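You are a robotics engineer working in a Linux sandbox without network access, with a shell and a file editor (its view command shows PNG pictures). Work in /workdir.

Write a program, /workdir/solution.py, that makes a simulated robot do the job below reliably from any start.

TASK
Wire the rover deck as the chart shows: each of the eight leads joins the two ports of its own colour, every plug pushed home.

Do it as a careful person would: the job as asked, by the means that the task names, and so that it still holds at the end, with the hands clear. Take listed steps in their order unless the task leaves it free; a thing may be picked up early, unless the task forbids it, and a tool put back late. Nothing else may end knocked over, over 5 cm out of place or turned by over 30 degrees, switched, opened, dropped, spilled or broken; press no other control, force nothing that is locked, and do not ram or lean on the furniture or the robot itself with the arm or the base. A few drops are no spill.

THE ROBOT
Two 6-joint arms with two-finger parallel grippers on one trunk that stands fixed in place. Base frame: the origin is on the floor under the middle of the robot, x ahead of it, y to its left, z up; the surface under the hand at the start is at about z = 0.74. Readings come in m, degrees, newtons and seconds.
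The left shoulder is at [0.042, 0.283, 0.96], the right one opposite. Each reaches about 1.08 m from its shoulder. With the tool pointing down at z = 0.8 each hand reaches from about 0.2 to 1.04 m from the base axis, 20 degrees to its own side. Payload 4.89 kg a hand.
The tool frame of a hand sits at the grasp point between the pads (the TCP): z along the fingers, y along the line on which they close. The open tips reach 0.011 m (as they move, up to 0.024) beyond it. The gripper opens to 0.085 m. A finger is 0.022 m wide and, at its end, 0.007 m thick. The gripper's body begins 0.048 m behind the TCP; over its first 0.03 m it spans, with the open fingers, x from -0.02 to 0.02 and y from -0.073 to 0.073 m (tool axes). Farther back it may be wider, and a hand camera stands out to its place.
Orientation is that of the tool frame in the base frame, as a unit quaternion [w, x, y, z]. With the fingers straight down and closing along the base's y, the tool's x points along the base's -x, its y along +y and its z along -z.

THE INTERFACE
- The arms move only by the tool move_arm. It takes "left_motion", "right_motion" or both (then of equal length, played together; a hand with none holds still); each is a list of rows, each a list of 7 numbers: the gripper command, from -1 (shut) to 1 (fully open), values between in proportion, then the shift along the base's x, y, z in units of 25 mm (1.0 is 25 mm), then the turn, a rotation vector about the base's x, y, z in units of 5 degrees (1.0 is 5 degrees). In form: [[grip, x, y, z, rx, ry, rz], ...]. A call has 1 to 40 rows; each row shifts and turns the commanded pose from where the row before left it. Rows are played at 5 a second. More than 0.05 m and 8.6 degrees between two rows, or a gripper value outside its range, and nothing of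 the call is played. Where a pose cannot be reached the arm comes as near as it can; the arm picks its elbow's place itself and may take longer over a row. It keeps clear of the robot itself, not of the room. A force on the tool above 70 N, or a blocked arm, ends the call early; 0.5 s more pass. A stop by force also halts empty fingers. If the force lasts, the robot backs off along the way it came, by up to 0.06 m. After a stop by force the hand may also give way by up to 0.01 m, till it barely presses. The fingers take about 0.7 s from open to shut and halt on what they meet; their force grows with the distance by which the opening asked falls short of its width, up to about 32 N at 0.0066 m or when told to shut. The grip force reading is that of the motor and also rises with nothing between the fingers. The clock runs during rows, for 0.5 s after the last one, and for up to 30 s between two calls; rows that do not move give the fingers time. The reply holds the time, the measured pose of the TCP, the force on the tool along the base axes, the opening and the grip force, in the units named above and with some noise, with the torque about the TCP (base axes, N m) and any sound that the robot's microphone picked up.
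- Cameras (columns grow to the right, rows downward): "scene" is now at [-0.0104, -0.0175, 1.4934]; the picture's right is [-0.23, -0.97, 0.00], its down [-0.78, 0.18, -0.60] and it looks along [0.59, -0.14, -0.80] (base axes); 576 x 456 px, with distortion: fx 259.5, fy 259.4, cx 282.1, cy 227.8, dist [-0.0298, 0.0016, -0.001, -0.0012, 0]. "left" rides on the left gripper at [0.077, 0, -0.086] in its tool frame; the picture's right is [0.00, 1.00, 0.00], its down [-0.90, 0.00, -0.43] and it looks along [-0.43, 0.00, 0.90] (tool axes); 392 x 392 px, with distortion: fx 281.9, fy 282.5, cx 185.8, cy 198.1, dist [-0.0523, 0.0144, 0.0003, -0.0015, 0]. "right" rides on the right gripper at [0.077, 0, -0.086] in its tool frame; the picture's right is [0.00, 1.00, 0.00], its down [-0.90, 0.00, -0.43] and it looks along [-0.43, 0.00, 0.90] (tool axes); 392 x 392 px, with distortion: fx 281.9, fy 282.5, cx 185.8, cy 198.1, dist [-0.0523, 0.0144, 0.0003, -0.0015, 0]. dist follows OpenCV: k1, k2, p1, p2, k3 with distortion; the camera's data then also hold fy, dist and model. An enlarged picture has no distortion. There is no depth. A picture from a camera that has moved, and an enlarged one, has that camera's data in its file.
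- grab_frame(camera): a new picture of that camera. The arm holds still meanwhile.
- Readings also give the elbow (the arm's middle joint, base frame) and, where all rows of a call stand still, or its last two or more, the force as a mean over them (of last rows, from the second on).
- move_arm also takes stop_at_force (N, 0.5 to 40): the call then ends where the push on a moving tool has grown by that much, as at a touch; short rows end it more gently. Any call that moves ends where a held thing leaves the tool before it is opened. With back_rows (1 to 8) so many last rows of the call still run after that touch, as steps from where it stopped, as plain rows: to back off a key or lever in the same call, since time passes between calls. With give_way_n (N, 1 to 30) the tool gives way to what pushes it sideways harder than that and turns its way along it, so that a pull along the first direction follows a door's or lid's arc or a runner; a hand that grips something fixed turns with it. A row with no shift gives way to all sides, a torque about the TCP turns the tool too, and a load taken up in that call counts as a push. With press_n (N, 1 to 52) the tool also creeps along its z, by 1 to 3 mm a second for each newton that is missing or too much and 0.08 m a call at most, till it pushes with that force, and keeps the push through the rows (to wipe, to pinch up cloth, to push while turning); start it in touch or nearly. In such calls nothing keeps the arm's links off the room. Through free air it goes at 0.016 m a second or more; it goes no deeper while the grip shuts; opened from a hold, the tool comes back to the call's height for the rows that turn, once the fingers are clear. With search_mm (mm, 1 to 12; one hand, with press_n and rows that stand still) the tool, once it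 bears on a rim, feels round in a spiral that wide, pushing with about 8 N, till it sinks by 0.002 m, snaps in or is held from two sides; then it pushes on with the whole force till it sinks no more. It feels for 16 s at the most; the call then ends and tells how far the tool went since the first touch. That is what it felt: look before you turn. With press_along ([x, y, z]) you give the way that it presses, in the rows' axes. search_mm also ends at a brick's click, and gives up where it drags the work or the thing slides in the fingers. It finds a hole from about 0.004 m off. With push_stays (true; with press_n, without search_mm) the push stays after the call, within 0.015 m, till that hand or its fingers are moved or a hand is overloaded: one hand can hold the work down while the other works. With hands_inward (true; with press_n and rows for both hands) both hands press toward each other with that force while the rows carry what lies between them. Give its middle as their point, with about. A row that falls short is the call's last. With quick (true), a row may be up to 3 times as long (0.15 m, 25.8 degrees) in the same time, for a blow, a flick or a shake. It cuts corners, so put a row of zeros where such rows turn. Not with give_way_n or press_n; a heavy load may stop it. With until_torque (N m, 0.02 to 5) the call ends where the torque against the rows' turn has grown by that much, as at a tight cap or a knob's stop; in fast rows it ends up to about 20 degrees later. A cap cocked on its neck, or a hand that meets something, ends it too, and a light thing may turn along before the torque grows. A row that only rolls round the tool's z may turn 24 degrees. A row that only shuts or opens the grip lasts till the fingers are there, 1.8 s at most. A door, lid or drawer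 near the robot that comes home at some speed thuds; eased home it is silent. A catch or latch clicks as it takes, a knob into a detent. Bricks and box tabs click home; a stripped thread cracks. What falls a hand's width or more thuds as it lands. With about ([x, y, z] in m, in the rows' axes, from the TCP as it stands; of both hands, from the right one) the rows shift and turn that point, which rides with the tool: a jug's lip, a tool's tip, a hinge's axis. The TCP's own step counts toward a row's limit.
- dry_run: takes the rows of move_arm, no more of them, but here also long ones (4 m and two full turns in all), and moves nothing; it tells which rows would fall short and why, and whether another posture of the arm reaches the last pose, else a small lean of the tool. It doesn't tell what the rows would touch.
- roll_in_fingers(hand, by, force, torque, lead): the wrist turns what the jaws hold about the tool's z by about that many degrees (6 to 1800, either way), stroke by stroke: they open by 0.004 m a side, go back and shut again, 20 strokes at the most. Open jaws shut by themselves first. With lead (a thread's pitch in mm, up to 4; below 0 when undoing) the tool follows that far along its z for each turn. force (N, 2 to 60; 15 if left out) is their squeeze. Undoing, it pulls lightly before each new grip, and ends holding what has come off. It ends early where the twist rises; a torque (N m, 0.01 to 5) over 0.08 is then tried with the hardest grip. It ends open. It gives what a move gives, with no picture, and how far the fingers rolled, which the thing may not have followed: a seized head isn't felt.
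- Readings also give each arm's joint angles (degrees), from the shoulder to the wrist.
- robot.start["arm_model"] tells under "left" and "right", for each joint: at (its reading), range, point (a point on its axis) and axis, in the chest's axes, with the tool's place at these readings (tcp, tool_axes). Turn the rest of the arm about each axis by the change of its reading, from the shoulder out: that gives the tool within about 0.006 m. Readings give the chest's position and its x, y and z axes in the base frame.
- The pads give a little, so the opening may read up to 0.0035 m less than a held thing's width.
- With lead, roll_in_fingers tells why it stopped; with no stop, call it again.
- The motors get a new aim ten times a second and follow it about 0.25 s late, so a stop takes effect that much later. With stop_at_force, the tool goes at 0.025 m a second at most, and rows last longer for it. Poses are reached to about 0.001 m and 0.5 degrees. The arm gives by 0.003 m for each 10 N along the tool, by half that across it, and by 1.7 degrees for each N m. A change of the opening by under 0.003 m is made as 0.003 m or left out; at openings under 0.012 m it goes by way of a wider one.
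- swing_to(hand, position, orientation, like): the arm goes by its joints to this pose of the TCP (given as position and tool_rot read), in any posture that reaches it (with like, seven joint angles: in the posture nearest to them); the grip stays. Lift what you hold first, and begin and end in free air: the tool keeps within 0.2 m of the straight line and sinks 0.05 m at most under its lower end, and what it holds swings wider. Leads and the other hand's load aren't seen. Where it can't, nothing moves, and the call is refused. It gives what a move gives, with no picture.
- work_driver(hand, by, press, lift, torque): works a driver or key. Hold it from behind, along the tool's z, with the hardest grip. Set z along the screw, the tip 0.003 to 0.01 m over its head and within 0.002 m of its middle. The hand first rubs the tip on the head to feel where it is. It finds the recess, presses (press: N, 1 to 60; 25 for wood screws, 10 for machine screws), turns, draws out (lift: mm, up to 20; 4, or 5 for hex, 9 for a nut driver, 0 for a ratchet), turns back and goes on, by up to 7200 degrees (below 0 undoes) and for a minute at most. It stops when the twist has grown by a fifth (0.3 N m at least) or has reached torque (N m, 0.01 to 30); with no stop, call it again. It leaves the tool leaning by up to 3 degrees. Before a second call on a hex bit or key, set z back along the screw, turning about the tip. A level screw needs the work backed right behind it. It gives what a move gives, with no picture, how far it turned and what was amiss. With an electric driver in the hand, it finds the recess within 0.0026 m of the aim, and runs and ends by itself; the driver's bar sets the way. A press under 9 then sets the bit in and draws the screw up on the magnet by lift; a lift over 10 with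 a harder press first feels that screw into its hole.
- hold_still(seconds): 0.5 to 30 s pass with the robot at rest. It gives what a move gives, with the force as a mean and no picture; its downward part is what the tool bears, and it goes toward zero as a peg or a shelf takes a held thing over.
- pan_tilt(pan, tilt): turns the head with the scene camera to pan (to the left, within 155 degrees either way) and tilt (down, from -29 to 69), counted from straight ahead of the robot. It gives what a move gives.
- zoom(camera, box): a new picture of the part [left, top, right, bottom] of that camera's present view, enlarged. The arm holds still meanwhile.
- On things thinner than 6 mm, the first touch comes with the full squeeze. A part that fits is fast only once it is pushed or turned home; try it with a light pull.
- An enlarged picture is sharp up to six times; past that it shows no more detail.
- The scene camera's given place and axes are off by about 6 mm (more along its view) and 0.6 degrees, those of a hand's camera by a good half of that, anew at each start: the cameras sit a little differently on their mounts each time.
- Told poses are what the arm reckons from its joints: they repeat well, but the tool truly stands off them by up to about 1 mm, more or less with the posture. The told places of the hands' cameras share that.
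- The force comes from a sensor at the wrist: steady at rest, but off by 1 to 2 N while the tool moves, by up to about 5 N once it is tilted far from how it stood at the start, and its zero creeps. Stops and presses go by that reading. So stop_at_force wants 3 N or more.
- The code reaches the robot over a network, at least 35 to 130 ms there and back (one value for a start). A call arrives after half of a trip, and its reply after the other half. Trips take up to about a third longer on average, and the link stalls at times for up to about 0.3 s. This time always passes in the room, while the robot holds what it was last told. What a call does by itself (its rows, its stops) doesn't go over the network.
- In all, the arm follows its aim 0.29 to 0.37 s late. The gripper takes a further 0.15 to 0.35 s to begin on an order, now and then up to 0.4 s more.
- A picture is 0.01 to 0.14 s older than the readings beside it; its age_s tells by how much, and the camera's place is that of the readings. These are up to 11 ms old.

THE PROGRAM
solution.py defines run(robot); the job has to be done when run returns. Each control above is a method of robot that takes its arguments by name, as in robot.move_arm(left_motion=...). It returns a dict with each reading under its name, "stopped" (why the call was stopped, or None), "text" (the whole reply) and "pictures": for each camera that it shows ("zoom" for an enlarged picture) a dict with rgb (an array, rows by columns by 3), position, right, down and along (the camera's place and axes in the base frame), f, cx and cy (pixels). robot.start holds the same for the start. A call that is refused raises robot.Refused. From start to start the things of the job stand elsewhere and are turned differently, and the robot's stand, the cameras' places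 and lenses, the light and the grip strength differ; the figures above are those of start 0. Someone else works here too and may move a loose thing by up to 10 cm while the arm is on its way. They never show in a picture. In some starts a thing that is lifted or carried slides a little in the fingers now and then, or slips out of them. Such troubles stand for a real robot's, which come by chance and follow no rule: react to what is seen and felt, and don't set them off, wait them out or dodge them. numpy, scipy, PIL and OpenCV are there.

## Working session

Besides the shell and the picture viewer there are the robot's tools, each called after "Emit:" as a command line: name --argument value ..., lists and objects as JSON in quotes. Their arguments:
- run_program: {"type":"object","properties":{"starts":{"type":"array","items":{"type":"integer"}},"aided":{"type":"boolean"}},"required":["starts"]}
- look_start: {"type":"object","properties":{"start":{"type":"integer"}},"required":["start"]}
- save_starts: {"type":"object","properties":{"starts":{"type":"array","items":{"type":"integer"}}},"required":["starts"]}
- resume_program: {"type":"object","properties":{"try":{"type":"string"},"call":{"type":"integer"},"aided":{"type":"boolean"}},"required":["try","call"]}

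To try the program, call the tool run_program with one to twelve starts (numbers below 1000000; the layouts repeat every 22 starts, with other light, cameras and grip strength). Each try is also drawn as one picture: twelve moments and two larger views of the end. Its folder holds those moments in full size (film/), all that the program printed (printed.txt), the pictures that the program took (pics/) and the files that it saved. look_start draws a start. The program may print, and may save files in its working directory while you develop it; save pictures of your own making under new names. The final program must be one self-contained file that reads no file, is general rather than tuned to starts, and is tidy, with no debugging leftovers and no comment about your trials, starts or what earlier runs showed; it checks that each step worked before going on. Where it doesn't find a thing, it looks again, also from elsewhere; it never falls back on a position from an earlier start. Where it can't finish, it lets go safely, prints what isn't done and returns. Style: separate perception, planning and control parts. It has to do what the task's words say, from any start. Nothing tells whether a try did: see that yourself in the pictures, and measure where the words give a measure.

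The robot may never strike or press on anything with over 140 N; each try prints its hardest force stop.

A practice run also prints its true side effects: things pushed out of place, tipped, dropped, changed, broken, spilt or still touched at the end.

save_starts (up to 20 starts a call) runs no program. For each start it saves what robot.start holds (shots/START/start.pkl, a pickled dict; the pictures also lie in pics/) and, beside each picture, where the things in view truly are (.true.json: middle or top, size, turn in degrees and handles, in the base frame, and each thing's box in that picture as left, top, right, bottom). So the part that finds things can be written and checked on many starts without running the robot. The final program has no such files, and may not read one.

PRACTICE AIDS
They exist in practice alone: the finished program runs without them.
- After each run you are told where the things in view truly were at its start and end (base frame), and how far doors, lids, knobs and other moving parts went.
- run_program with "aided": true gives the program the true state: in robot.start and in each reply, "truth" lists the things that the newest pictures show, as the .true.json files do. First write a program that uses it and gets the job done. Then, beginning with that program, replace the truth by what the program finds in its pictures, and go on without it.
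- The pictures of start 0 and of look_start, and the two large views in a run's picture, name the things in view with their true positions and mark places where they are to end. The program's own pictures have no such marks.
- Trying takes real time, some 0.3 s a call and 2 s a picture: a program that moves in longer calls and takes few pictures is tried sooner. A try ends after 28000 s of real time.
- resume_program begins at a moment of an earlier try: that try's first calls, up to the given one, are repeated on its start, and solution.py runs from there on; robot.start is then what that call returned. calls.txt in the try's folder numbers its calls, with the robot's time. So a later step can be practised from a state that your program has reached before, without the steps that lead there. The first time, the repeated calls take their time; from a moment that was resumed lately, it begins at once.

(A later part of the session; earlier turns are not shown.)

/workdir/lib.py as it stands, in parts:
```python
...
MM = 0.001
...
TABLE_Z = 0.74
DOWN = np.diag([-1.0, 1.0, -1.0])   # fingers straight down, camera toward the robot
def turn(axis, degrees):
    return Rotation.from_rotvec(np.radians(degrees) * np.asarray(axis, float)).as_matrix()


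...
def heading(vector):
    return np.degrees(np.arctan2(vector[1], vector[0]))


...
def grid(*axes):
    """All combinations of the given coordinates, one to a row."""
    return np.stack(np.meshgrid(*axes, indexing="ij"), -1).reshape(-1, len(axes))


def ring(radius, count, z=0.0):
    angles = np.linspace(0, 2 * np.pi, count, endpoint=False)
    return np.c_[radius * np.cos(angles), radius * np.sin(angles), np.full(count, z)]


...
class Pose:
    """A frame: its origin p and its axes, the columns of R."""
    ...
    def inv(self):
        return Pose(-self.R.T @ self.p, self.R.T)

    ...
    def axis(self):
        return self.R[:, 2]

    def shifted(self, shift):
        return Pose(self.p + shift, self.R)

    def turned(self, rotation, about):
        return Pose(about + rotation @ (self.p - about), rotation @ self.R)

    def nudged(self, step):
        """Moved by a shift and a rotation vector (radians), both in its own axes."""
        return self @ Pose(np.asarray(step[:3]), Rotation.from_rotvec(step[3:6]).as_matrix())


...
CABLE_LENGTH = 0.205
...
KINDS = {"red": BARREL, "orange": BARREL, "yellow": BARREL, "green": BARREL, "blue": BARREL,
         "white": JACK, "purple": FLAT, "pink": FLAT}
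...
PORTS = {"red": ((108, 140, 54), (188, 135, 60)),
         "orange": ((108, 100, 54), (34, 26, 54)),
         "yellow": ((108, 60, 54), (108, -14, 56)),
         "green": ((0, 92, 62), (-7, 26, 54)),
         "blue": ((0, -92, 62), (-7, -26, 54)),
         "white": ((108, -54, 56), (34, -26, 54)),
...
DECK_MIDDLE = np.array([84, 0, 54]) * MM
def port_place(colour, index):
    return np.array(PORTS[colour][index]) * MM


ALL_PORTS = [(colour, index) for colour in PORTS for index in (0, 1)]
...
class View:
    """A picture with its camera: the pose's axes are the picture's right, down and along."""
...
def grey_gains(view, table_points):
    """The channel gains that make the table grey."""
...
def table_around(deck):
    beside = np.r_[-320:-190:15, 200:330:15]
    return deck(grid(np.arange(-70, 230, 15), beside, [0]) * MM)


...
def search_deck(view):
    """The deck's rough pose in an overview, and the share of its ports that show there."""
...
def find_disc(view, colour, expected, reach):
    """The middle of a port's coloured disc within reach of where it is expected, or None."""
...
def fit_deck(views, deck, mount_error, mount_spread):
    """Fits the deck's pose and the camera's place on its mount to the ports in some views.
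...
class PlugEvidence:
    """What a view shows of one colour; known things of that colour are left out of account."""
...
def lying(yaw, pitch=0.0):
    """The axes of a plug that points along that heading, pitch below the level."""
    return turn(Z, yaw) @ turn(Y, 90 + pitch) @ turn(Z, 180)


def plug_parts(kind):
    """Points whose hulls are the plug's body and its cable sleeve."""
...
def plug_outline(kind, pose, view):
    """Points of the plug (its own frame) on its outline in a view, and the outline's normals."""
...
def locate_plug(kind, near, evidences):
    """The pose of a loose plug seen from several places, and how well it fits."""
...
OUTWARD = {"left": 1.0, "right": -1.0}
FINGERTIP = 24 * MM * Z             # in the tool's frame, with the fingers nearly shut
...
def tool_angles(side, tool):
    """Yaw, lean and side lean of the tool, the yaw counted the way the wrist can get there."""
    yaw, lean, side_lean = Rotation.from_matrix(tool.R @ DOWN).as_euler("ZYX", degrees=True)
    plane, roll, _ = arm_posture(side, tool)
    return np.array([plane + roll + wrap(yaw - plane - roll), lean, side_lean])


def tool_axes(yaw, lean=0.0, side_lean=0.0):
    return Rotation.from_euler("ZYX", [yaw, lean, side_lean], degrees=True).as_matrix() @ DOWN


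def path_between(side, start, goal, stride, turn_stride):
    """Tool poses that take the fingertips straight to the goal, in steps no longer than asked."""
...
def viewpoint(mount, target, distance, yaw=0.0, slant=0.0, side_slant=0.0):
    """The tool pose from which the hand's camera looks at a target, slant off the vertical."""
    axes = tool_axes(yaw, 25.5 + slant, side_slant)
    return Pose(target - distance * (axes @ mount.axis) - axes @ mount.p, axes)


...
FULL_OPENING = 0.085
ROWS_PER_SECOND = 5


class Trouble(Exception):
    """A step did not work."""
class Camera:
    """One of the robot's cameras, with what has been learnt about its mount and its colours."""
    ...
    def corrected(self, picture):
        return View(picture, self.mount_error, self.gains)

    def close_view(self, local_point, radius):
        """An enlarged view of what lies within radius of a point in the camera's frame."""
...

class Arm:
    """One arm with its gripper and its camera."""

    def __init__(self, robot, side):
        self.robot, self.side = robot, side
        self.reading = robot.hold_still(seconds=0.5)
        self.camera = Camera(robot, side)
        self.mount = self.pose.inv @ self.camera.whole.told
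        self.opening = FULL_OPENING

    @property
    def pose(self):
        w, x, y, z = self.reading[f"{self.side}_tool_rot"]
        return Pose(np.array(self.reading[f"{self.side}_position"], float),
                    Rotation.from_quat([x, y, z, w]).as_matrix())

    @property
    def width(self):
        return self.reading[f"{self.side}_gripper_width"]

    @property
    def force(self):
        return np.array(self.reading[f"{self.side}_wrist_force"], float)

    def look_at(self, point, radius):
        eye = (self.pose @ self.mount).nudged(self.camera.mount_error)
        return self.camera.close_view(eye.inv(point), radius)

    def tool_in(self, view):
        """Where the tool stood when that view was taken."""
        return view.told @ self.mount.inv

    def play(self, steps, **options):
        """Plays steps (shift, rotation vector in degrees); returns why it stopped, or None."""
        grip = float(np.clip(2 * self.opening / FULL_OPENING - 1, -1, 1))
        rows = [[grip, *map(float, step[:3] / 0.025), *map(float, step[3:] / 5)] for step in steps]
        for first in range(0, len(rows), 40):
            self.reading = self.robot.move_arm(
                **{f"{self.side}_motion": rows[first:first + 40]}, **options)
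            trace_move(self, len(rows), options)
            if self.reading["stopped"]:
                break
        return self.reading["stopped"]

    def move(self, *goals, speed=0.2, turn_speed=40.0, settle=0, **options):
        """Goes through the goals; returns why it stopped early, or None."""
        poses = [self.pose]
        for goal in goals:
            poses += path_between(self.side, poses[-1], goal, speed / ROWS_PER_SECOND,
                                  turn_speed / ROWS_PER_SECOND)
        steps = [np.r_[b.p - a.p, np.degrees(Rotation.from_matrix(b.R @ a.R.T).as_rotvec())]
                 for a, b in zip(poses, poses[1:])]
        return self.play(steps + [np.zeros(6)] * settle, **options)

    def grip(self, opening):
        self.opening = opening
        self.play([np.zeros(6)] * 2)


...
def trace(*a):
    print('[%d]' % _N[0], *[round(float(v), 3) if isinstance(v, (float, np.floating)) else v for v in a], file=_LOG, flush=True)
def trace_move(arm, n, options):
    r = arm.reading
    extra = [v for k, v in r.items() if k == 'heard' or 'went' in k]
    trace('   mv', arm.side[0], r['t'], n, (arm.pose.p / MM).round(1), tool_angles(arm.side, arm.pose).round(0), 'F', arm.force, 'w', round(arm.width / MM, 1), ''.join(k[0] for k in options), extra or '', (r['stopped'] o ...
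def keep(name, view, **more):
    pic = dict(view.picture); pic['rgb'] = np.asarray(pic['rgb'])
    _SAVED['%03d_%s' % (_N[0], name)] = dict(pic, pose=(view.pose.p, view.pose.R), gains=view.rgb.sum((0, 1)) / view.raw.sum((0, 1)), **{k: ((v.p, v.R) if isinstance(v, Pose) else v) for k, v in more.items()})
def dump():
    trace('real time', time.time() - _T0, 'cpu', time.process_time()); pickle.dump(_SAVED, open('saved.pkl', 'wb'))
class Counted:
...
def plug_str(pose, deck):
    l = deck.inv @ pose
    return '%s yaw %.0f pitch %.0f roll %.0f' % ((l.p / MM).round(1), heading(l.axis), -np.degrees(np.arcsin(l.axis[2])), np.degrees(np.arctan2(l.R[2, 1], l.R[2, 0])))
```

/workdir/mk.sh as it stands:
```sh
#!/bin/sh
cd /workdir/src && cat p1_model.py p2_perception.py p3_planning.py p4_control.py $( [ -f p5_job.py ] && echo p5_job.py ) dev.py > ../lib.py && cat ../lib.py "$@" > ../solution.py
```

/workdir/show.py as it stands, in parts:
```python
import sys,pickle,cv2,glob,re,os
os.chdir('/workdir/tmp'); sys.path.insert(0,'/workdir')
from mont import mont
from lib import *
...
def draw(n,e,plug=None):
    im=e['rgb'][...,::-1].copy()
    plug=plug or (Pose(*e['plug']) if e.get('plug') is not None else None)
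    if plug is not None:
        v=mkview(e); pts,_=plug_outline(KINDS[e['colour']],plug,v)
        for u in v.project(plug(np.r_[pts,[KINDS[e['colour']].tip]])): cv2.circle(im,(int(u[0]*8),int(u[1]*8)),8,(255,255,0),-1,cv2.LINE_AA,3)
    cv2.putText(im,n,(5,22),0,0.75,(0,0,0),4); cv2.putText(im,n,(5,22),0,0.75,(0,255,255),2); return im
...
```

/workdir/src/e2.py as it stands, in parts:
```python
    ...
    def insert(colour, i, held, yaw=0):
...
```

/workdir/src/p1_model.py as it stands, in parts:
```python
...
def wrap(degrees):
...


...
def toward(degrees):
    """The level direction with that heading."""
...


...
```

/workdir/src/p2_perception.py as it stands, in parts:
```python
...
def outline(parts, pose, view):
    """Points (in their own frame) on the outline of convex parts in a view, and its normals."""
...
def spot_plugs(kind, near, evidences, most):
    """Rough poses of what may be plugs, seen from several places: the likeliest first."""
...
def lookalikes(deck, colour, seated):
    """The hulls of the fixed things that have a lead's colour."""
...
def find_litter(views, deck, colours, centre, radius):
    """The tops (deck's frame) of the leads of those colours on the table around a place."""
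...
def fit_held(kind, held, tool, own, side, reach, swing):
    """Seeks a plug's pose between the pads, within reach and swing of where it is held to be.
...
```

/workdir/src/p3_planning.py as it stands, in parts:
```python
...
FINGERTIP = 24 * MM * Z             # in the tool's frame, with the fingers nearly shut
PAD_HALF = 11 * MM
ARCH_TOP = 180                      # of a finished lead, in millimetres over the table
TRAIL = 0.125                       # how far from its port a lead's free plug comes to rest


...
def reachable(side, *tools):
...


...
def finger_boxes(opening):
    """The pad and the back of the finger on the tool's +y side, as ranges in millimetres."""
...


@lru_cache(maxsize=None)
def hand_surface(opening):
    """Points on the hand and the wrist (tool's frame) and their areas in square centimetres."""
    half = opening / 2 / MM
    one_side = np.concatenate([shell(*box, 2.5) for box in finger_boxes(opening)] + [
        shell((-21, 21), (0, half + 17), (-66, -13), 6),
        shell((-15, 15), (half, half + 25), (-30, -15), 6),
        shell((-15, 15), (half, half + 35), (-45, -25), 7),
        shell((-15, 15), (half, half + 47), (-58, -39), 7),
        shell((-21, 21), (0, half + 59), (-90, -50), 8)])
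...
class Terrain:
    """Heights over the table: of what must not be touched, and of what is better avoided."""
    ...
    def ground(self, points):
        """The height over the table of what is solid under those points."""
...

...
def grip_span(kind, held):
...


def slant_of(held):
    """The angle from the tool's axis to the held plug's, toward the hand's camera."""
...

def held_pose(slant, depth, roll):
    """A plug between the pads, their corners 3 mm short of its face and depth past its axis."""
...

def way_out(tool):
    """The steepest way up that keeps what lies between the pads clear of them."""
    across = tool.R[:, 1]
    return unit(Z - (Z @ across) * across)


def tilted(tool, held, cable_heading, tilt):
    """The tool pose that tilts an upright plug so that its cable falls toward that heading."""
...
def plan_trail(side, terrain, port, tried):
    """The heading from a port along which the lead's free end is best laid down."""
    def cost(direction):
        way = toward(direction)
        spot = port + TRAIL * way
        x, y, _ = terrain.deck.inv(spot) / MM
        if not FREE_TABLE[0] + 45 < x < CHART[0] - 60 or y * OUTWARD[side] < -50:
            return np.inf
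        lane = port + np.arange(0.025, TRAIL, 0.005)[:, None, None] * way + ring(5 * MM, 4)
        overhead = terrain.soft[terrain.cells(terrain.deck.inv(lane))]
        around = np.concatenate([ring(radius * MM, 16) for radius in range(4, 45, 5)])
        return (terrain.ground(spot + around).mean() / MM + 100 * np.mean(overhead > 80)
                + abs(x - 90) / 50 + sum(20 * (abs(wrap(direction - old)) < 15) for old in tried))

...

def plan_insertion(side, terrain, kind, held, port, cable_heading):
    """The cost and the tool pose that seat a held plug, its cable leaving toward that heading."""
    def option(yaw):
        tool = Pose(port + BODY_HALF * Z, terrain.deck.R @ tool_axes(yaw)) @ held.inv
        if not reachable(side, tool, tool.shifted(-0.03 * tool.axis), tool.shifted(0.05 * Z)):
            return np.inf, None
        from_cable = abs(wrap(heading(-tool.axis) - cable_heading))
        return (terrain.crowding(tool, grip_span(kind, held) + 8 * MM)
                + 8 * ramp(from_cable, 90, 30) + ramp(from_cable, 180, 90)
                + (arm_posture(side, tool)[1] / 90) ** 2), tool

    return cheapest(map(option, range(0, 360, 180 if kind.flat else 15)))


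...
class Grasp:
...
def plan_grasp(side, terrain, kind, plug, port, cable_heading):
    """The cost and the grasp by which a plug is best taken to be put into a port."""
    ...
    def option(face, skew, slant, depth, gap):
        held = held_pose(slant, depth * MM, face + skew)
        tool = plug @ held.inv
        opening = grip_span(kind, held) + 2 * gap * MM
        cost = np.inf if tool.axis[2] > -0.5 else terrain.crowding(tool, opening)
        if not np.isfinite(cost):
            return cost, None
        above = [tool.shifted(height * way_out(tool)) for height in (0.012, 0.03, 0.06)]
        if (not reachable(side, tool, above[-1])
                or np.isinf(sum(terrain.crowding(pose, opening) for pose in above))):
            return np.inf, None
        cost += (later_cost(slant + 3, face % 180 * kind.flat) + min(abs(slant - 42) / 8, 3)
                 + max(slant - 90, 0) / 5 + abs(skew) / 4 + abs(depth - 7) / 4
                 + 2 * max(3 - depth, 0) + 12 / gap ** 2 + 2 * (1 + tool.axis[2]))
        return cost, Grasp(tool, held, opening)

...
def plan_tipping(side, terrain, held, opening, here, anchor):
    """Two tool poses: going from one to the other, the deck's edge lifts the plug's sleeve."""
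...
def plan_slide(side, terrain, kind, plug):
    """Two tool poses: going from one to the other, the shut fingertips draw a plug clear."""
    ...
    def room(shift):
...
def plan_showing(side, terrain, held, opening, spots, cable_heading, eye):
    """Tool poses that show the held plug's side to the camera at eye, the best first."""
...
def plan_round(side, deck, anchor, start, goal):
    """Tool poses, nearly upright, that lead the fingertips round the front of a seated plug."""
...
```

```bash
cd /workdir && python3 - <<'E'
p='src/p4_control.py'; s=open(p).read()
a=s.index('class Arm:')
s=s[:a]+'''class Arm:
    """One arm with its gripper and its camera."""

    def __init__(self, robot, side):
        self.robot, self.side = robot, side
        self.reading = robot.hold_still(seconds=0.5)
        self.camera = Camera(robot, side)
        self.mount = self.pose.inv @ self.camera.whole.told
        self.opening = FULL_OPENING
        self.sounds = ""
        self.deck = None                # the deck's pose as this arm reckons it

    @property
    def pose(self):
        w, x, y, z = self.reading[f"{self.side}_tool_rot"]
        return Pose(np.array(self.reading[f"{self.side}_position"], float),
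                    Rotation.from_quat([x, y, z, w]).as_matrix())

    @property
    def width(self):
        return self.reading[f"{self.side}_gripper_width"]

    @property
    def holding(self):
        return self.opening == 0 and self.width > 2 * MM

    @property
    def force(self):
        return np.array(self.reading[f"{self.side}_wrist_force"], float)

    def look_at(self, point, radius):
        eye = (self.pose @ self.mount).nudged(self.camera.mount_error)
        return self.camera.close_view(eye.inv(point), radius)

    def tool_in(self, view):
        """Where the tool stood when that view was taken."""
        return view.told @ self.mount.inv

    def play(self, steps, **options):
        """Plays steps (shift, rotation vector in degrees); returns why it stopped, or None."""
        grip = float(np.clip(2 * self.opening / FULL_OPENING - 1, -1, 1))
        rows = [[grip, *map(float, step[:3] / 0.025), *map(float, step[3:] / 5)] for step in steps]
        for first in range(0, len(rows), 40):
            self.reading = self.robot.move_arm(
                **{f"{self.side}_motion": rows[first:first + 40]}, **options)
            self.sounds += str(self.reading.get("heard") or "")
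            trace_move(self, len(rows), options)
            if self.reading["stopped"]:
                break
        return self.reading["stopped"]

    def move(self, *goals, speed=0.2, turn_speed=40.0, settle=0, **options):
        """Goes through the goals; returns why it stopped early, or None."""
        poses = [self.pose]
        for goal in goals:
            poses += path_between(self.side, poses[-1], goal, speed / ROWS_PER_SECOND,
                                  turn_speed / ROWS_PER_SECOND)
        steps = [np.r_[b.p - a.p, np.degrees(Rotation.from_matrix(b.R @ a.R.T).as_rotvec())]
                 for a, b in zip(poses, poses[1:])]
        return self.play(steps + [STILL] * settle, **options)

    def go(self, *goals, **options):
        """Goes through free air and checks that the hand got there with what it held."""
        was_holding = self.holding
        stopped = self.move(*goals, **options)
        if was_holding and not self.holding:
            raise Trouble("the plug slipped out of the fingers")
        if stopped or np.linalg.norm(self.pose.p - goals[-1].p) > 8 * MM:
            raise Trouble(f"the {self.side} hand did not arrive: {stopped or 'out of reach'}")

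    def travel(self, *goals, **options):
        """Goes to the goals by way of a height that clears everything on the table."""
        ends = [self.pose, goals[0]]
        lifts = [TRAVEL_Z - pose(FINGERTIP)[2] for pose in ends]
        self.go(*[pose.shifted(lift * Z) for pose, lift in zip(ends, lifts) if lift > 0.01],
                *goals, **options)

    def grip(self, opening):
        self.opening = opening
        self.play([STILL] * 2)


'''
s=s.replace('ROWS_PER_SECOND = 5\n','ROWS_PER_SECOND = 5\nSTILL = np.zeros(6)\nTRAVEL_Z = TABLE_Z + 0.21\n')
open(p,'w').write(s)
s=open('show.py').read().replace("plug_outline(KINDS[e['colour']],plug,v)","outline(plug_parts(KINDS[e['colour']]),plug,v)"); open('show.py','w').write(s)
E
cat > src/p5_job.py <<'E'
# ======================================================================================
# The job
# ======================================================================================

ROUNDS = 4
TRIES_PER_ROUND = 3
HANG_HEIGHT = 0.27                  # of a held plug whose lead hangs clear of the table
CARRY_HEIGHT = 0.125                # of a held plug whose lead is plugged in at its other end


class Job:
    def __init__(self, robot):
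        self.robot = robot
        self.scene = Camera(robot, "scene")
        self.arms = {side: Arm(robot, side) for side in OUTWARD}
        self.arm = None
        self.rough_deck = self.overview = None
        self.seated = set()
        self.litter = np.zeros((0, 3))
        self.trails = {colour: [] for colour in PORTS}

    @property
    def deck(self):
        return self.arm.deck

    def terrain(self):
        return Terrain(self.deck, self.seated, self.litter)

    def port(self, colour, index):
        return self.deck(port_place(colour, index))

    def open_ports(self, colour):
        return [index for index in (0, 1) if (colour, index) not in self.seated]

    def anchor(self, colour):
        """The port that holds one end of a lead, or None."""
        held = [index for index in (0, 1) if (colour, index) in self.seated]
        return self.port(colour, held[0]) if held else None

    # ---- finding things ----

    def park(self, arm):
        arm.travel(Pose(np.array([0.4, 0.52 * OUTWARD[arm.side], 1.08]), DOWN))

    def find_deck(self):
        for arm in self.arms.values():
            self.park(arm)
            arm.deck = None
        self.arm = None
        table = grid(np.arange(0.35, 0.8, 0.02), np.arange(-0.45, 0.4, 0.02), [TABLE_Z])
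        for gaze in (None, (0, 52), (-25, 48), (25, 48)):
            if gaze:
                self.robot.pan_tilt(pan=gaze[0], tilt=gaze[1])
                self.scene = Camera(self.robot, "scene")
            self.scene.gains = grey_gains(self.scene.whole, table)
            self.rough_deck, share = search_deck(self.scene.view())
            trace("deck", self.rough_deck.p / MM, share)
            if share > 0.35:
                middle = self.scene.whole.told.inv(self.rough_deck(DECK_MIDDLE))
                self.overview = self.scene.close_view(middle, 0.2)
                keep("scene", self.overview)
                return
        raise Trouble("the deck is not in view")

    def calibrate(self, arm):
        """Learns where the deck is for this arm and how the arm's camera sits."""
        outward = OUTWARD[arm.side]
        target = self.rough_deck(DECK_MIDDLE + 0.03 * outward * Y)
        pictures = []
        for yaw, slant in ((60 * outward, -5), (0, -25), (-65 * outward, -15)):
            arm.travel(viewpoint(arm.mount, target, 0.32, yaw, slant), settle=1)
            pictures.append(arm.camera.view().picture)
        arm.camera.gains = grey_gains(View(pictures[1]), table_around(self.rough_deck))
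        views = [arm.camera.corrected(picture) for picture in pictures]
        keep("cal", views[1])
        fit = fit_deck(views, self.rough_deck, 4 * MM, 30 * MM)
        if fit is None:
            raise Trouble("the deck's ports do not show from the hand")
        arm.deck, arm.camera.mount_error = fit

    def use(self, side):
        """Makes that arm the working one, with the other out of its way."""
        arm = self.arms[side]
        if arm is self.arm:
            return
        if self.arm:
            self.park(self.arm)
        self.arm = arm
        if arm.deck is None:
            self.calibrate(arm)
        fit = fit_deck([self.overview], arm.deck, 6 * MM, 0.01 * MM)
        if fit:
            self.scene.mount_error = fit[1]

    def views_of(self, target, distance, radius, slants):
        """Close views of a target, one for each pair of slants, from poses within reach."""
        arm, views = self.arm, []
        for slant, side_slant in slants:
            poses = [viewpoint(arm.mount, target, distance + farther, 0, slant + more, side_slant)
                     for farther in (0, 0.05) for more in (0, -10, 10, -20, -30)]
            pose = next((pose for pose in poses if reachable(arm.side, pose)), None)
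            if pose is not None:
                arm.travel(pose, settle=1)
                views.append(arm.look_at(target, radius))
        return views

    def loose_plugs(self, colour):
        """Yields the lead's loose plugs as it finds them, looking at ever more places."""
        kind, anchor, outward = KINDS[colour], self.anchor(colour), OUTWARD[self.arm.side]
        known = lookalikes(self.deck, colour, self.seated)
        others = [other for other in PORTS if other != colour and self.open_ports(other)]
        if anchor is None:
            areas = [(self.deck([x, y * outward, 0]), 0.25)
                     for x, y in ((0.1, 0.28), (0.08, 0.05), (0.2, 0.42), (0.1, -0.25))]
        else:
            areas = [(anchor + TRAIL * toward(trail) - 0.04 * Z, 0.13)
                     for trail in self.trails[colour][-1:]] + [(anchor, 0.25)]
        seen = []
        self.arm.opening = FULL_OPENING
        for centre, radius in areas:
            wide = self.views_of(centre, 0.36, radius, ((-3, -9 * outward), (-3, 9 * outward)))
            for view in wide: keep("wide%d" % wide.index(view), view, colour=colour, near=centre, seated=set(self.seated), deck=self.deck)
            evidences = [PlugEvidence(view, colour, centre, known) for view in wide]
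            guesses = [guess for guess in spot_plugs(kind, centre, evidences, 8)
                       if anchor is None or np.linalg.norm(guess.p - anchor) < CABLE_LENGTH + 0.03]
            best = sorted(guesses[:2], key=lambda guess: guess.axis[0] * (anchor is None))
            for guess in best + guesses[2:4]:
                if any(np.linalg.norm(guess.p - plug.p) < 15 * MM for plug in seen):
                    continue
                close = self.views_of(guess.p, 0.33, 0.05, ((-5, 10 * outward), (-5, -16 * outward)))
                plug, quality = locate_plug(
                    kind, guess.p, [PlugEvidence(view, colour, guess.p, known) for view in close])
                trace("located", colour, plug and plug_str(plug, self.deck), quality)
                for view in close: keep("close%d" % close.index(view), view, plug=plug, colour=colour, near=guess.p, seated=set(self.seated), deck=self.deck)
                if quality > 0.58:
                    seen.append(plug)
                    far = find_litter(wide, self.deck, others, centre, radius)
                    far = far[np.abs(far - self.deck.inv(plug.p))[:, :2].max(1) > 0.035]
                    self.litter = np.r_[far, find_litter(close, self.deck, others, plug.p, 0.035)]
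                    yield plug
                    if len(seen) == len(self.open_ports(colour)):
                        return
            if seen:
                return

    def measure_held(self, colour, held):
        """Shows the held plug to the head's camera and returns how it sits in the fingers."""
        arm, kind, anchor = self.arm, KINDS[colour], self.anchor(colour)
        here = arm.pose(held.p)
        if anchor is None:
            outward = OUTWARD[arm.side]
            spots = [self.deck([x, 0.2 * outward, HANG_HEIGHT]) for x in (0.05, 0.12)]
            cable_heading = 90 * outward
        else:
            away = heading(here - anchor)
            spots = [np.r_[(anchor + 0.1 * toward(away + more))[:2], TABLE_Z + CARRY_HEIGHT + 0.01]
                     for more in (0, -25, 25)]
            cable_heading = away + 180
        eye = self.scene.whole.told.nudged(self.scene.mount_error)
        poses = plan_showing(arm.side, self.terrain(), held, arm.width, spots, cable_heading, eye.p)
        for pose in poses[:7:3]:
            arm.go(pose, speed=0.12, settle=2)
            own = arm.look_at(arm.pose(held.p), 0.036)
            tool = arm.tool_in(own)
            side = self.scene.close_view(eye.inv(tool(held.p)), 0.04)
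            near_side = np.array([1, np.sign(tool.inv(eye.p)[1]), 1])
            finger = [tool(grid(*[(low - 2, high + 2) for low, high in box]) * near_side * MM)
                      for box in finger_boxes(arm.width)]
            found, support = fit_held(kind, held, tool, PlugEvidence(own, colour, tool(held.p)),
                                      PlugEvidence(side, colour, tool(held.p), finger), 12 * MM, 36)
            trace("measured", held_str(held), "->", held_str(found), np.array(support))
            keep("mown", own, plug=tool @ found, colour=colour, tool=tool, held=held, width=arm.width)
            keep("mside", side, plug=tool @ found, colour=colour, tool=tool, held=held, width=arm.width)
            if min(support) > 0.1:
                return found
        raise Trouble("the held plug does not show")

    # ---- handling a plug ----

    def take(self, kind, grasp):
        """Shuts the fingers on a plug and lifts it."""
        arm, up = self.arm, way_out(grasp.tool)
        arm.opening = grasp.opening
        arm.travel(grasp.tool.shifted(0.06 * up), grasp.tool.shifted(0.02 * up))
        arm.move(grasp.tool, speed=0.02, stop_at_force=6, settle=1)
        short = (arm.pose.p - grasp.tool.p) @ up
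        if short > 4 * MM:
            raise Trouble("the fingers met something above the plug")
        arm.grip(0)
        if not kind.thickness - 2 * MM < arm.width < grip_span(kind, grasp.held) + 3.5 * MM:
            arm.grip(grasp.opening)
            raise Trouble("the fingers did not shut on the plug's body")
        arm.go(grasp.tool.shifted(0.06 * up), speed=0.1)

    def slide_clear(self, kind, plug):
        """Draws a plug that cannot be taken to where there is room."""
        arm = self.arm
        poses = plan_slide(arm.side, self.terrain(), kind, plug)
        if poses is None:
            return False
        start, end = poses
        trace("slide", (end.p - start.p) / MM)
        arm.grip(0)
        arm.travel(start.shifted(0.012 * Z))
        arm.move(start.shifted(-3 * MM * Z), speed=0.012, stop_at_force=3)
        arm.move(arm.pose.shifted(end.p - start.p), speed=0.025, press_n=4)
        keep("slid", arm.look_at(end(FINGERTIP), 0.05))
        arm.go(arm.pose.shifted(0.05 * Z))
        return True

    def tip_in_fingers(self, colour, held):
        """Turns the held plug toward the fingertips over the deck's edge."""
        arm, anchor = self.arm, self.anchor(colour)
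        poses = plan_tipping(arm.side, self.terrain(), held, arm.width, arm.pose(held.p), anchor)
        if poses is None:
            raise Trouble("no edge is free to tip the plug on")
        start, end = poses
        height = HANG_HEIGHT if anchor is None else CARRY_HEIGHT
        above = start.shifted((TABLE_Z + height - start(held.p)[2]) * Z)
        arm.go(above, start.shifted(0.01 * Z), speed=0.12)
        arm.move(start, end, speed=0.02, stop_at_force=35)
        arm.go(start.shifted(0.01 * start.R[:, 0]), above, speed=0.1)
        return held.turned(turn(Y, 45 - slant_of(held)), held.p).shifted(np.array([2, 0, -1]) * MM)

    def bring_over(self, colour, held, seat, cable_heading):
        """Carries the held plug to just above its port."""
        arm, anchor = self.arm, self.anchor(colour)
        if anchor is None:
            leaning, way = tilted(seat, held, cable_heading, 25), toward(cable_heading)
            arm.go(leaning.shifted(arm.pose(held.p) - leaning(held.p)),
                   leaning.shifted(0.06 * way + 0.14 * Z), leaning.shifted(0.015 * way + 0.045 * Z),
                   speed=0.1, turn_speed=35)
        else:
            above = seat.shifted((TABLE_Z + CARRY_HEIGHT - seat(held.p)[2]) * Z)
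            arm.go(*plan_round(arm.side, self.deck, anchor, arm.pose, above), speed=0.12)
        v = arm.look_at(arm.pose(held.p), 0.036); keep("high", v, plug=arm.tool_in(v) @ held, colour=colour, tool=arm.tool_in(v), held=held)
        arm.go(seat.shifted((KINDS[colour].pin_length + 7 * MM) * Z), speed=0.06, settle=1)

    def push_home(self, colour, index, held, seat):
        """Pushes the held plug into its port until it snaps in."""
        arm, kind = self.arm, KINDS[colour]
        v = arm.look_at(self.port(colour, index) + 0.02 * Z, 0.036); keep("over", v, plug=arm.tool_in(v) @ held, colour=colour, tool=arm.tool_in(v), held=held, port=self.port(colour, index))
        disc = find_disc(v, colour, self.port(colour, index), 5 * MM); trace("disc", disc is not None and (disc - self.port(colour, index)) / MM, "lean", heading(-seat.axis))
        snaps = arm.sounds.count("snap")
        arm.move(seat.shifted((kind.pin_length + 3 * MM) * Z), seat.shifted(-8 * MM * Z),
                 speed=0.01, stop_at_force=7)
        gap = (arm.pose.p - seat.p)[2]
        trace("gap1", (arm.pose(held.p) - seat(held.p)) / MM)
        if gap < kind.pin_length - 4 * MM:
            arm.move(arm.pose.shifted(-(gap + 12 * MM) * Z), speed=0.01, stop_at_force=24)
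            trace("gap2", (arm.pose(held.p) - seat(held.p)) / MM)
        if arm.sounds.count("snap") == snaps:
            arm.move(arm.pose.shifted(2 * MM * Z))
            arm.play([STILL] * 5, press_n=26, press_along=[0, 0, -1], search_mm=5)
            trace("gap3", (arm.pose(held.p) - seat(held.p)) / MM)
        if arm.sounds.count("snap") > snaps:
            return True
        keep("stuck", arm.look_at(self.port(colour, index) + 0.02 * Z, 0.036), plug=arm.pose @ held, colour=colour)
        height = HANG_HEIGHT if self.anchor(colour) is None else CARRY_HEIGHT
        arm.go(arm.pose.shifted((TABLE_Z + height - arm.pose(held.p)[2]) * Z), speed=0.08)
        return False

    def let_go(self):
        arm = self.arm
        arm.grip(arm.width + 9 * MM)
        back = arm.pose.shifted(-0.03 * arm.pose.axis)
        arm.move(back, back.shifted(0.05 * Z), speed=0.1)

    def put_down(self, colour):
        """Lays the held plug on a free part of the table."""
        arm, anchor, terrain = self.arm, self.anchor(colour), self.terrain()
        if anchor is None:
            lanes = [self.deck(grid(np.arange(-40, 240, 4), y + np.arange(-24, 25, 4), [0]) * MM)
                     for y in np.arange(235, 350, 10) * OUTWARD[arm.side]]
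            middle = min(lanes, key=lambda lane: terrain.ground(lane).mean()).mean(0)
            direction = 180
            spot, above = middle - 0.1 * X, middle + 0.05 * X + HANG_HEIGHT * Z
        else:
            direction = plan_trail(arm.side, terrain, anchor, ())
            self.trails[colour].append(direction)
            spot = np.r_[(anchor + 0.14 * toward(direction))[:2], TABLE_Z]
            above = spot - 0.04 * toward(direction) + CARRY_HEIGHT * Z
        axes = tool_axes(direction - 180, 10)
        height = terrain.ground(spot + np.r_[ring(0.012, 8), ring(0.025, 24)]).max() + 0.018
        arm.move(Pose(above - axes @ FINGERTIP, axes),
                 Pose(spot + height * Z - axes @ FINGERTIP, axes), speed=0.1)
        arm.grip(arm.width + 9 * MM)

    # ---- a lead ----

    def pick_up(self, colour, index):
        """Takes a loose plug of the lead; returns its pose in the hand and if that is certain."""
        kind, anchor, port = KINDS[colour], self.anchor(colour), self.port(colour, index)
        for _ in range(3):
            choices = []
            for plug in self.loose_plugs(colour):
                level = abs(plug.axis[2]) < 0.12 and plug.p[2] < TABLE_Z + kind.thickness / 2 + 2 * MM
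                if level:
                    plug = Pose(np.r_[plug.p[:2], self.deck.p[2] + kind.thickness / 2],
                                lying(heading(plug.axis)))
                terrain = self.terrain()
                cable_heading = (plan_trail(self.arm.side, terrain, port, self.trails[colour])
                                 if anchor is None else heading(anchor - port))
                cost, grasp = plan_grasp(self.arm.side, terrain, kind, plug, port, cable_heading)
                trace("grasp", cost, grasp and (held_str(grasp.held), round(grasp.opening / MM), tool_angles(self.arm.side, grasp.tool).round()))
                choices.append((cost, grasp, plug, level, self.litter))
                if cost < 12:
                    break
            if not choices:
                raise Trouble("no loose plug of this lead is in view")
            cost, grasp, _, level, self.litter = min(choices, key=lambda choice: choice[0])
            if cost > 14:
                for _, _, plug, lies_level, self.litter in choices:
                    if lies_level and self.slide_clear(kind, plug):
                        break
                else:
                    break
            else:
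                break
        if grasp is None:
            raise Trouble("there is no room to take the plug")
        self.take(kind, grasp)
        return grasp.held, level

    def plug_in(self, colour, index):
        self.use("left" if PORTS[colour][0][1] > 0 else "right")
        arm, kind = self.arm, KINDS[colour]
        anchor, port = self.anchor(colour), self.port(colour, index)
        trace("==== PLUG", colour, index)
        held, certain = self.pick_up(colour, index)
        plug = self.deck.inv @ arm.pose @ held
        if anchor is None:
            spot = self.deck([np.clip(plug.p[0] - 0.12 * plug.axis[0], 0.06, 0.13),
                              0.27 * OUTWARD[arm.side], HANG_HEIGHT])
            cable_heading = plan_trail(arm.side, self.terrain(), port, self.trails[colour])
            self.trails[colour].append(cable_heading)
            trace("trail", cable_heading)
        else:
            spot = anchor + 0.1 * toward(heading(self.deck(plug.p) - anchor))
            spot[2] = TABLE_Z + CARRY_HEIGHT
            cable_heading = heading(anchor - port)
        arm.go(arm.pose.shifted(spot - arm.pose(held.p)), speed=0.12)
        for _ in range(4):
            if not certain:
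                held = self.measure_held(colour, held)
            certain = False
            cost, seat = plan_insertion(arm.side, self.terrain(), kind, held, port, cable_heading)
            trace("insertion", cost, seat and tool_angles(arm.side, seat).round())
            if cost > 12 and slant_of(held) > 52:
                held = self.tip_in_fingers(colour, held)
                continue
            if seat is None:
                raise Trouble("the plug sits badly in the fingers")
            self.bring_over(colour, held, seat, cable_heading)
            if self.push_home(colour, index, held, seat):
                self.seated.add((colour, index))
                self.let_go()
                return
        raise Trouble("the plug does not go in")

    def wire(self, colour):
        failures = 0
        while self.open_ports(colour) and failures < TRIES_PER_ROUND:
            try:
                self.plug_in(colour, self.open_ports(colour)[0])
            except Trouble as trouble:
                failures += 1
                trace("TROUBLE", colour, trouble)
                if self.arm.holding:
                    self.put_down(colour)

    def check(self):
        for view in self.views_of(self.deck(DECK_MIDDLE), 0.36, 0.19, ((-3, -15), (-3, 15), (-35, 0))):
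            keep("check%d" % (id(view) % 997), view, deck=self.deck, seated=set(self.seated))

    def work(self):
        self.find_deck()
        for colour in PORTS:
            self.wire(colour)
        self.arm.opening = FULL_OPENING
        self.check()
        self.park(self.arm)
        keep("end", self.scene.close_view(self.scene.whole.told.inv(self.deck(DECK_MIDDLE)), 0.25))


def run(robot):
    job = Job(Counted(robot))
    try:
        job.work()
    finally:
        print("open:", [port for port in ALL_PORTS if port not in job.seated])
        dump()


E
cat >> src/dev.py <<'E'
def held_str(h):
    r = turn(Y, -slant_of(h)) @ h.R
    return 'c(%.1f,%.1f) a%.0f r%.0f' % (h.p[0] / MM, h.p[2] / MM, slant_of(h), heading(r[:, 0]))
E
sed -i 's/TRIES_PER_ROUND = 3/TRIES_PER_ROUND = 2/' src/p5_job.py
./mk.sh && cat > t_plan.py <<'E'
import os,sys,pickle,time
os.chdir('/workdir/tmp'); sys.path.insert(0,'/workdir')
from lib import *
for dp in ((0.371,0.075),(0.378,-0.132),(0.582,-0.068)):
    deck=Pose(np.r_[dp,0.74],np.eye(3)); seated=set(); print('deck',dp)
    for colour in PORTS:
        side='left' if PORTS[colour][0][1]>0 else 'right'; kind=KINDS[colour]
        for i in (0,1):
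            t0=time.time(); T=Terrain(deck,seated); port=deck(port_place(colour,i))
            ch=plan_trail(side,T,port,()) if i==0 else heading(deck(port_place(colour,0))-port)
            out=[]
            for a,face in ((40,0),(50,0),(62,0),(75,0))+(((45,90),) if kind.flat else ()):
                c,tool=plan_insertion(side,T,kind,held_pose(a,5*MM,face),port,ch); out.append('a%d: %.1f %s'%(a,c,tool and round(heading(-tool.axis))))
            if i==1:
                a0=deck(port_place(colour,0)); p=a0+0.125*toward(trail); p[2]=0.74+T.ground(p+0.02*toward(trail))+0.016
                c,g=plan_grasp(side,T,kind,Pose(p,lying(trail,35)@turn(Z,25)),port,ch); out.append('grasp %.1f %s'%(c,g and held_str(g.held)))
                tp=plan_tipping(side,T,held_pose(90,5*MM,0),kind.width,p,a0); out.append('tip %s'%(tp and (deck.inv(tp[1].p)[:2].round(3)/MM,tool_angles(side,tp[1]).round()[1]),))
                out.append(len(plan_showing(side,T,held_pose(45,5*MM,0),kind.width,[np.r_[(a0+0.1*toward(trail+m))[:2],0.875] for m in (0,-25,25)],trail+180,np.array([0,0,1.49]))))
            else: trail=ch
            print(colour,i,round(ch),out,'%.1fs'%(time.time()-t0)); seated.add((colour,i))
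E
python3 t_plan.py | tr -d "'" | sed 's/array//g; s/np.float64//g'
```

```text
deck (0.371, 0.075)
purple 0 270 [a40: 2.6 -180, a50: 2.7 -180, a62: inf None, a75: inf None, a45: 9.7 -90] 0.1s
purple 1 23 [a40: 0.4 -180, a50: 0.4 -180, a62: inf None, a75: inf None, a45: 1.5 -90, grasp inf None, tip (([ 185., -189.]), (16.0)), 44] 0.2s
pink 0 230 [a40: 18.4 -180, a50: 18.6 -180, a62: inf None, a75: inf None, a45: 8.5 -90] 0.0s
pink 1 4 [a40: 0.2 -180, a50: 0.1 -180, a62: inf None, a75: inf None, a45: 1.8 -90, grasp 3.2 c(-1.4,22.3) a45 r8, tip (([  55., -189.]), (16.0)), 54] 0.3s
yellow 0 90 [a40: 1.0 -165, a50: 1.0 -165, a62: 9.9 105, a75: inf None] 0.1s
yellow 1 90 [a40: 1.1 -180, a50: 1.1 -180, a62: inf None, a75: inf None, grasp 15.9 c(-6.0,26.9) a45 r30, tip (([ 55., 189.]), (16.0)), 58] 0.3s
red 0 135 [a40: 2.6 -75, a50: 7.1 75, a62: 7.5 75, a75: 8.1 75] 0.1s
red 1 -4 [a40: 0.1 -180, a50: 0.1 -180, a62: 2.3 105, a75: inf None, grasp 1.1 c(-2.2,22.0) a40 r0, tip (([ 55., 189.]), (16.0)), 54] 0.6s
orange 0 120 [a40: 5.0 -180, a50: 4.2 -165, a62: inf None, a75: inf None] 0.1s
orange 1 45 [a40: 0.6 -180, a50: 0.9 -150, a62: 3.8 150, a75: inf None, grasp 3.0 c(-0.6,22.3) a50 r0, tip (([ 55., 189.]), (8.0)), 50] 0.6s
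green 0 90 [a40: 1.1 -180, a50: 3.3 -135, a62: 3.4 -120, a75: 6.6 -135] 0.1s
green 1 84 [a40: 1.1 -180, a50: 2.2 -120, a62: 3.4 -120, a75: inf None, grasp 3.2 c(-1.4,22.3) a45 r0, tip (([-75., 160.]), (25.0)), 50] 0.6s
white 0 240 [a40: 8.6 -180, a50: 8.9 -180, a62: inf None, a75: inf None] 0.1s
white 1 -21 [a40: 0.6 -150, a50: 0.6 -150, a62: 3.6 -150, a75: inf None, grasp inf None, tip (([  55., -189.]), (8.0)), 46] 0.3s
blue 0 270 [a40: 1.3 -180, a50: 4.0 -180, a62: 8.0 120, a75: 9.0 -120] 0.1s
blue 1 -84 [a40: 1.3 -180, a50: 5.8 -180, a62: 9.9 -180, a75: inf None, grasp 2.6 c(-4.7,24.1) a40 r0, tip (([ -75., -160.]), (25.0)), 34] 0.6s
deck (0.378, -0.132)
purple 0 270 [a40: 2.5 -180, a50: 2.6 -180, a62: inf None, a75: inf None, a45: 10.4 -90] 0.0s
purple 1 23 [a40: 0.3 -180, a50: 0.3 -180, a62: inf None, a75: inf None, a45: 2.4 -90, grasp inf None, tip (([ 185., -189.]), (16.0)), 48] 0.1s
pink 0 230 [a40: 18.4 -180, a50: 18.5 -180, a62: inf None, a75: inf None, a45: 9.3 -90] 0.0s
pink 1 4 [a40: 0.0 -180, a50: inf None, a62: inf None, a75: inf None, a45: 2.8 -90, grasp 3.4 c(-2.2,22.0) a40 r8, tip (([  55., -189.]), (16.0)), 62] 0.2s
yellow 0 90 [a40: 1.2 -180, a50: 1.2 -180, a62: 9.2 105, a75: inf None] 0.1s
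yellow 1 90 [a40: 1.3 -180, a50: 1.2 -180, a62: inf None, a75: inf None, grasp 16.0 c(-6.0,26.9) a45 r30, tip (([ 55., 189.]), (16.0)), 52] 0.3s
red 0 135 [a40: 3.1 -75, a50: 6.2 75, a62: 6.5 75, a75: 7.0 75] 0.1s
red 1 -4 [a40: 0.2 165, a50: 0.2 165, a62: 0.3 150, a75: inf None, grasp 1.2 c(-2.2,22.0) a40 r0, tip (([ 55., 189.]), (16.0)), 58] 0.5s
orange 0 120 [a40: 5.2 -180, a50: 4.4 -165, a62: inf None, a75: inf None] 0.1s
orange 1 45 [a40: 0.8 165, a50: 0.9 150, a62: 3.8 150, a75: inf None, grasp 2.7 c(-0.6,22.3) a50 r0, tip (([ 55., 189.]), (8.0)), 48] 0.6s
green 0 90 [a40: 1.3 -180, a50: 3.7 -135, a62: 3.9 -120, a75: 7.2 -135] 0.1s
green 1 84 [a40: 1.3 -180, a50: 2.5 -120, a62: 3.7 -120, a75: inf None, grasp 3.6 c(-1.4,22.3) a45 r0, tip (([-75., 160.]), (25.0)), 38] 0.7s
white 0 240 [a40: 8.4 -180, a50: 8.8 -180, a62: inf None, a75: inf None] 0.1s
white 1 -21 [a40: 2.6 -105, a50: 7.2 -180, a62: 6.1 -165, a75: inf None, grasp inf None, tip (([  55., -189.]), (8.0)), 54] 0.3s
blue 0 270 [a40: 1.0 165, a50: 3.9 150, a62: 7.4 120, a75: 9.4 150] 0.0s
blue 1 -84 [a40: 1.0 -180, a50: 5.6 -180, a62: 9.7 -180, a75: inf None, grasp 4.0 c(-5.6,23.4) a35 r0, tip (([ -75., -160.]), (25.0)), 54] 0.5s
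deck (0.582, -0.068)
purple 0 270 [a40: 2.5 -180, a50: 2.6 -180, a62: inf None, a75: inf None, a45: 10.1 -90] 0.0s
purple 1 23 [a40: 0.3 -180, a50: 0.3 -180, a62: inf None, a75: inf None, a45: 1.9 -90, grasp inf None, tip (([ 185., -189.]), (16.0)), 41] 0.1s
pink 0 230 [a40: 18.4 -180, a50: 18.6 -180, a62: inf None, a75: inf None, a45: 8.9 -90] 0.0s
pink 1 4 [a40: 0.1 -180, a50: 0.1 -180, a62: inf None, a75: inf None, a45: 2.3 -90, grasp 3.1 c(-1.4,22.3) a45 r8, tip (([  55., -189.]), (16.0)), 62] 0.2s
yellow 0 90 [a40: 1.0 -165, a50: 1.0 -165, a62: 9.3 105, a75: inf None] 0.1s
yellow 1 90 [a40: 1.1 -165, a50: 1.1 -165, a62: inf None, a75: inf None, grasp 15.8 c(-6.0,26.9) a45 r30, tip (([105., 189.]), (8.0)), 48] 0.3s
red 0 135 [a40: 4.8 60, a50: 6.5 75, a62: 6.8 75, a75: 7.4 75] 0.0s
red 1 -4 [a40: 0.1 -180, a50: 0.1 -180, a62: 0.3 150, a75: inf None, grasp 1.1 c(-2.2,22.0) a40 r0, tip (([ 55., 189.]), (16.0)), 58] 0.5s
orange 0 120 [a40: 5.1 -180, a50: 4.2 -165, a62: inf None, a75: inf None] 0.1s
orange 1 45 [a40: 0.6 -180, a50: 0.7 -150, a62: 3.7 -150, a75: inf None, grasp 2.7 c(-0.6,22.3) a50 r0, tip (([ 55., 189.]), (8.0)), 62] 0.5s
green 0 90 [a40: 1.1 -165, a50: 3.0 -135, a62: 3.1 -120, a75: 5.8 -135] 0.1s
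green 1 84 [a40: 1.1 -180, a50: 1.9 -120, a62: 3.0 -120, a75: inf None, grasp 3.0 c(-1.4,22.3) a45 r0, tip (([-75., 160.]), (25.0)), 60] 0.6s
white 0 240 [a40: 8.4 -180, a50: 8.8 -180, a62: inf None, a75: inf None] 0.0s
white 1 -21 [a40: 0.6 -150, a50: 0.6 -150, a62: 3.6 -150, a75: inf None, grasp inf None, tip (([  55., -189.]), (8.0)), 66] 0.2s
blue 0 270 [a40: 1.0 165, a50: 3.7 165, a62: 6.9 120, a75: 9.2 150] 0.1s
blue 1 -84 [a40: 1.0 -180, a50: 5.5 165, a62: 9.6 165, a75: inf None, grasp 2.3 c(-4.7,24.1) a40 r0, tip (([ -75., -160.]), (25.0)), 60] 0.6s
```

```bash
cd /workdir && python3 - <<'E'
p='src/p3_planning.py'; s=open(p).read()
s=s.replace('''                + abs(x - 90) / 50 + sum(''','''                + abs(wrap(direction - 90 * OUTWARD[side])) / 30
                + sum(''')
s=s.replace('''    @lru_cache(maxsize=None)
    def later_cost(slant, face):
        held = held_pose(slant, 6 * MM, face)
        return min(plan_insertion(side, terrain, kind, held, port, cable_heading)[0], 12)
''','''    @lru_cache(maxsize=None)
    def seating_cost(slant, face):
        held = held_pose(slant, 6 * MM, face)
        return min(plan_insertion(side, terrain, kind, held, port, cable_heading)[0], 50)

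    def later_cost(slant, face):
        return (min(seating_cost(slant, face), seating_cost(BEST_SLANT, face) + TIPPING_COST)
                - min(seating_cost(BEST_SLANT, 0), seating_cost(BEST_SLANT, face)))
''')
s=s.replace("abs(slant - 42) / 8","abs(slant - BEST_SLANT) / 8")
s=s.replace('''PAD_HALF = 11 * MM
''','''PAD_HALF = 11 * MM
BEST_SLANT = 43                     # between the tool and a held plug
TIPPING_COST = 8
''')
s=s.replace('''def way_out(tool):''','''def tipped(held):
    """How a held plug is likely to sit once it has been tipped over an edge."""
    return held.turned(turn(Y, BEST_SLANT - slant_of(held)), held.p).shifted(2 * MM * X)


def way_out(tool):''')
open(p,'w').write(s)
p='src/p5_job.py'; s=open(p).read()
s=s.replace("return held.turned(turn(Y, 45 - slant_of(held)), held.p).shifted(np.array([2, 0, -1]) * MM)","return tipped(held)")
s=s.replace('''            cost, seat = plan_insertion(arm.side, self.terrain(), kind, held, port, cable_heading)
''','''            terrain = self.terrain()
            (cost, seat), (cost_if_tipped, _) = (
                plan_insertion(arm.side, terrain, kind, pose, port, cable_heading)
                for pose in (held, tipped(held)))
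''')
s=s.replace("if cost > 12 and slant_of(held) > 52:","if cost >= cost_if_tipped + TIPPING_COST and slant_of(held) > BEST_SLANT + 7:")
open(p,'w').write(s)
E
./mk.sh
```

```text
(no output)
```

Emit:
run_program --starts '[30,2]' --aided true

```text
start 30: the program ran to its end; ended at 612 s after 356 calls; force stops 0; side effects: none; picture: runs/011_start30/film.png
truly, at the start (base frame, m): red lead middle [0.416, 0.423, 0.743]; red plug middle [0.293, 0.426, 0.746], turned -90.0 degrees; red plug middle [0.54, 0.425, 0.746], turned -90.0 degrees; orange lead middle [0.434, 0.361, 0.743]; orange plug middle [0.311, 0.366, 0.746], turned -91.0 degrees; orange plug middle [0.558, 0.36, 0.746], turned -91.0 degrees; yellow lead middle [0.445, 0.324, 0.743]; yellow plug middle [0.321, 0.326, 0.746], turned -90.0 degrees; yellow plug middle [0.569, 0.325, 0.746], turned -90.0 degrees; green lead middle [0.447, 0.287, 0.743]; green plug middle [0.323, 0.294, 0.746], turned -92.0 degrees; green plug middle [0.57, 0.286, 0.746], turned -92.0 degrees; blue lead middle [0.445, -0.119, 0.743]; blue plug middle [0.321, -0.12, 0.746], turned -91.0 degrees; blue plug middle [0.569, -0.123, 0.746], turned -91.0 degrees; white lead middle [0.552, -0.16, 0.743]
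truly, at the end (base frame, m): red lead middle [0.513, 0.232, 0.871]; red plug middle [0.559, 0.209, 0.814], turned 16.0 degrees; red plug middle [0.478, 0.215, 0.808], turned 179.0 degrees; orange lead middle [0.448, 0.333, 0.749]; orange plug middle [0.369, 0.313, 0.746], turned -136.0 degrees; orange plug middle [0.554, 0.352, 0.746], turned -111.0 degrees; yellow lead middle [0.499, 0.092, 0.865]; yellow plug middle [0.479, 0.135, 0.808], turned -75.0 degrees; yellow plug middle [0.478, 0.061, 0.81], turned 94.0 degrees; green lead middle [0.374, 0.11, 0.859]; green plug middle [0.37, 0.166, 0.816], turned -45.0 degrees; green plug middle [0.365, 0.101, 0.808], turned -2.0 degrees; blue lead middle [0.445, -0.119, 0.743]; blue plug middle [0.321, -0.12, 0.746], turned -91.0 degrees; blue plug middle [0.569, -0.123, 0.746], turned -91.0 degrees; white lead middle [0.531, -0.035, 0.847]
open: [('purple', 1), ('pink', 1), ('orange', 0), ('orange', 1), ('white', 1), ('blue', 0), ('blue', 1)]

start 2: the program ran to its end; ended at 636 s after 402 calls; force stops 0; side effects: none; picture: runs/011_start2/film.png
truly, at the start (base frame, m): red lead middle [0.625, 0.321, 0.743]; red plug middle [0.502, 0.311, 0.746], turned -84.0 degrees; red plug middle [0.748, 0.337, 0.746], turned -84.0 degrees; orange lead middle [0.765, 0.251, 0.743]; orange plug middle [0.642, 0.252, 0.746], turned -89.0 degrees; orange plug middle [0.889, 0.253, 0.746], turned -90.0 degrees; yellow lead middle [0.673, 0.271, 0.743]; yellow plug middle [0.551, 0.246, 0.746], turned -74.0 degrees; yellow plug middle [0.795, 0.291, 0.746], turned -81.0 degrees; green lead middle [0.691, 0.213, 0.743]; green plug middle [0.57, 0.191, 0.746], turned -79.0 degrees; green plug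 middle [0.812, 0.24, 0.746], turned -79.0 degrees; blue lead middle [0.639, -0.231, 0.743]; blue plug middle [0.516, -0.238, 0.746], turned -83.0 degrees; blue plug middle [0.762, -0.243, 0.746], turned -98.0 degrees; white lead middle [0.732, -0.231, 0.743]
truly, at the end (base frame, m): red lead middle [0.818, 0.121, 0.812]; red plug middle [0.759, 0.11, 0.814], turned -105.0 degrees; red plug middle [0.801, 0.161, 0.748], turned -20.0 degrees; orange lead middle [0.743, 0.114, 0.829]; orange plug middle [0.679, 0.075, 0.808], turned -90.0 degrees; orange plug middle [0.753, 0.159, 0.757], turned -32.0 degrees; yellow lead middle [0.691, 0.005, 0.871]; yellow plug middle [0.679, 0.035, 0.808], turned -75.0 degrees; yellow plug middle [0.678, -0.039, 0.81], turned 90.0 degrees; green lead middle [0.584, 0.02, 0.87]; green plug middle [0.571, 0.067, 0.816], turned -75.0 degrees; green plug middle [0.564, 0.001, 0.808], turned 60.0 degrees; blue lead middle [0.571, -0.057, 0.849]; blue plug middle [0.57, -0.117, 0.816], turned -16.0 degrees; blue plug middle [0.563, -0.051, 0.808], turned 165.0 degrees; white lead middle [0.731, -0.234, 0.743]
open: [('purple', 1), ('pink', 1), ('red', 1), ('orange', 1), ('white', 0), ('white', 1)]
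```

```bash
ls /workdir/runs
```

```text
002_start1
003_start0
004_start0
005_start0
006_start0
007_start8
008_start8
010_start30
011_start2
011_start30
```

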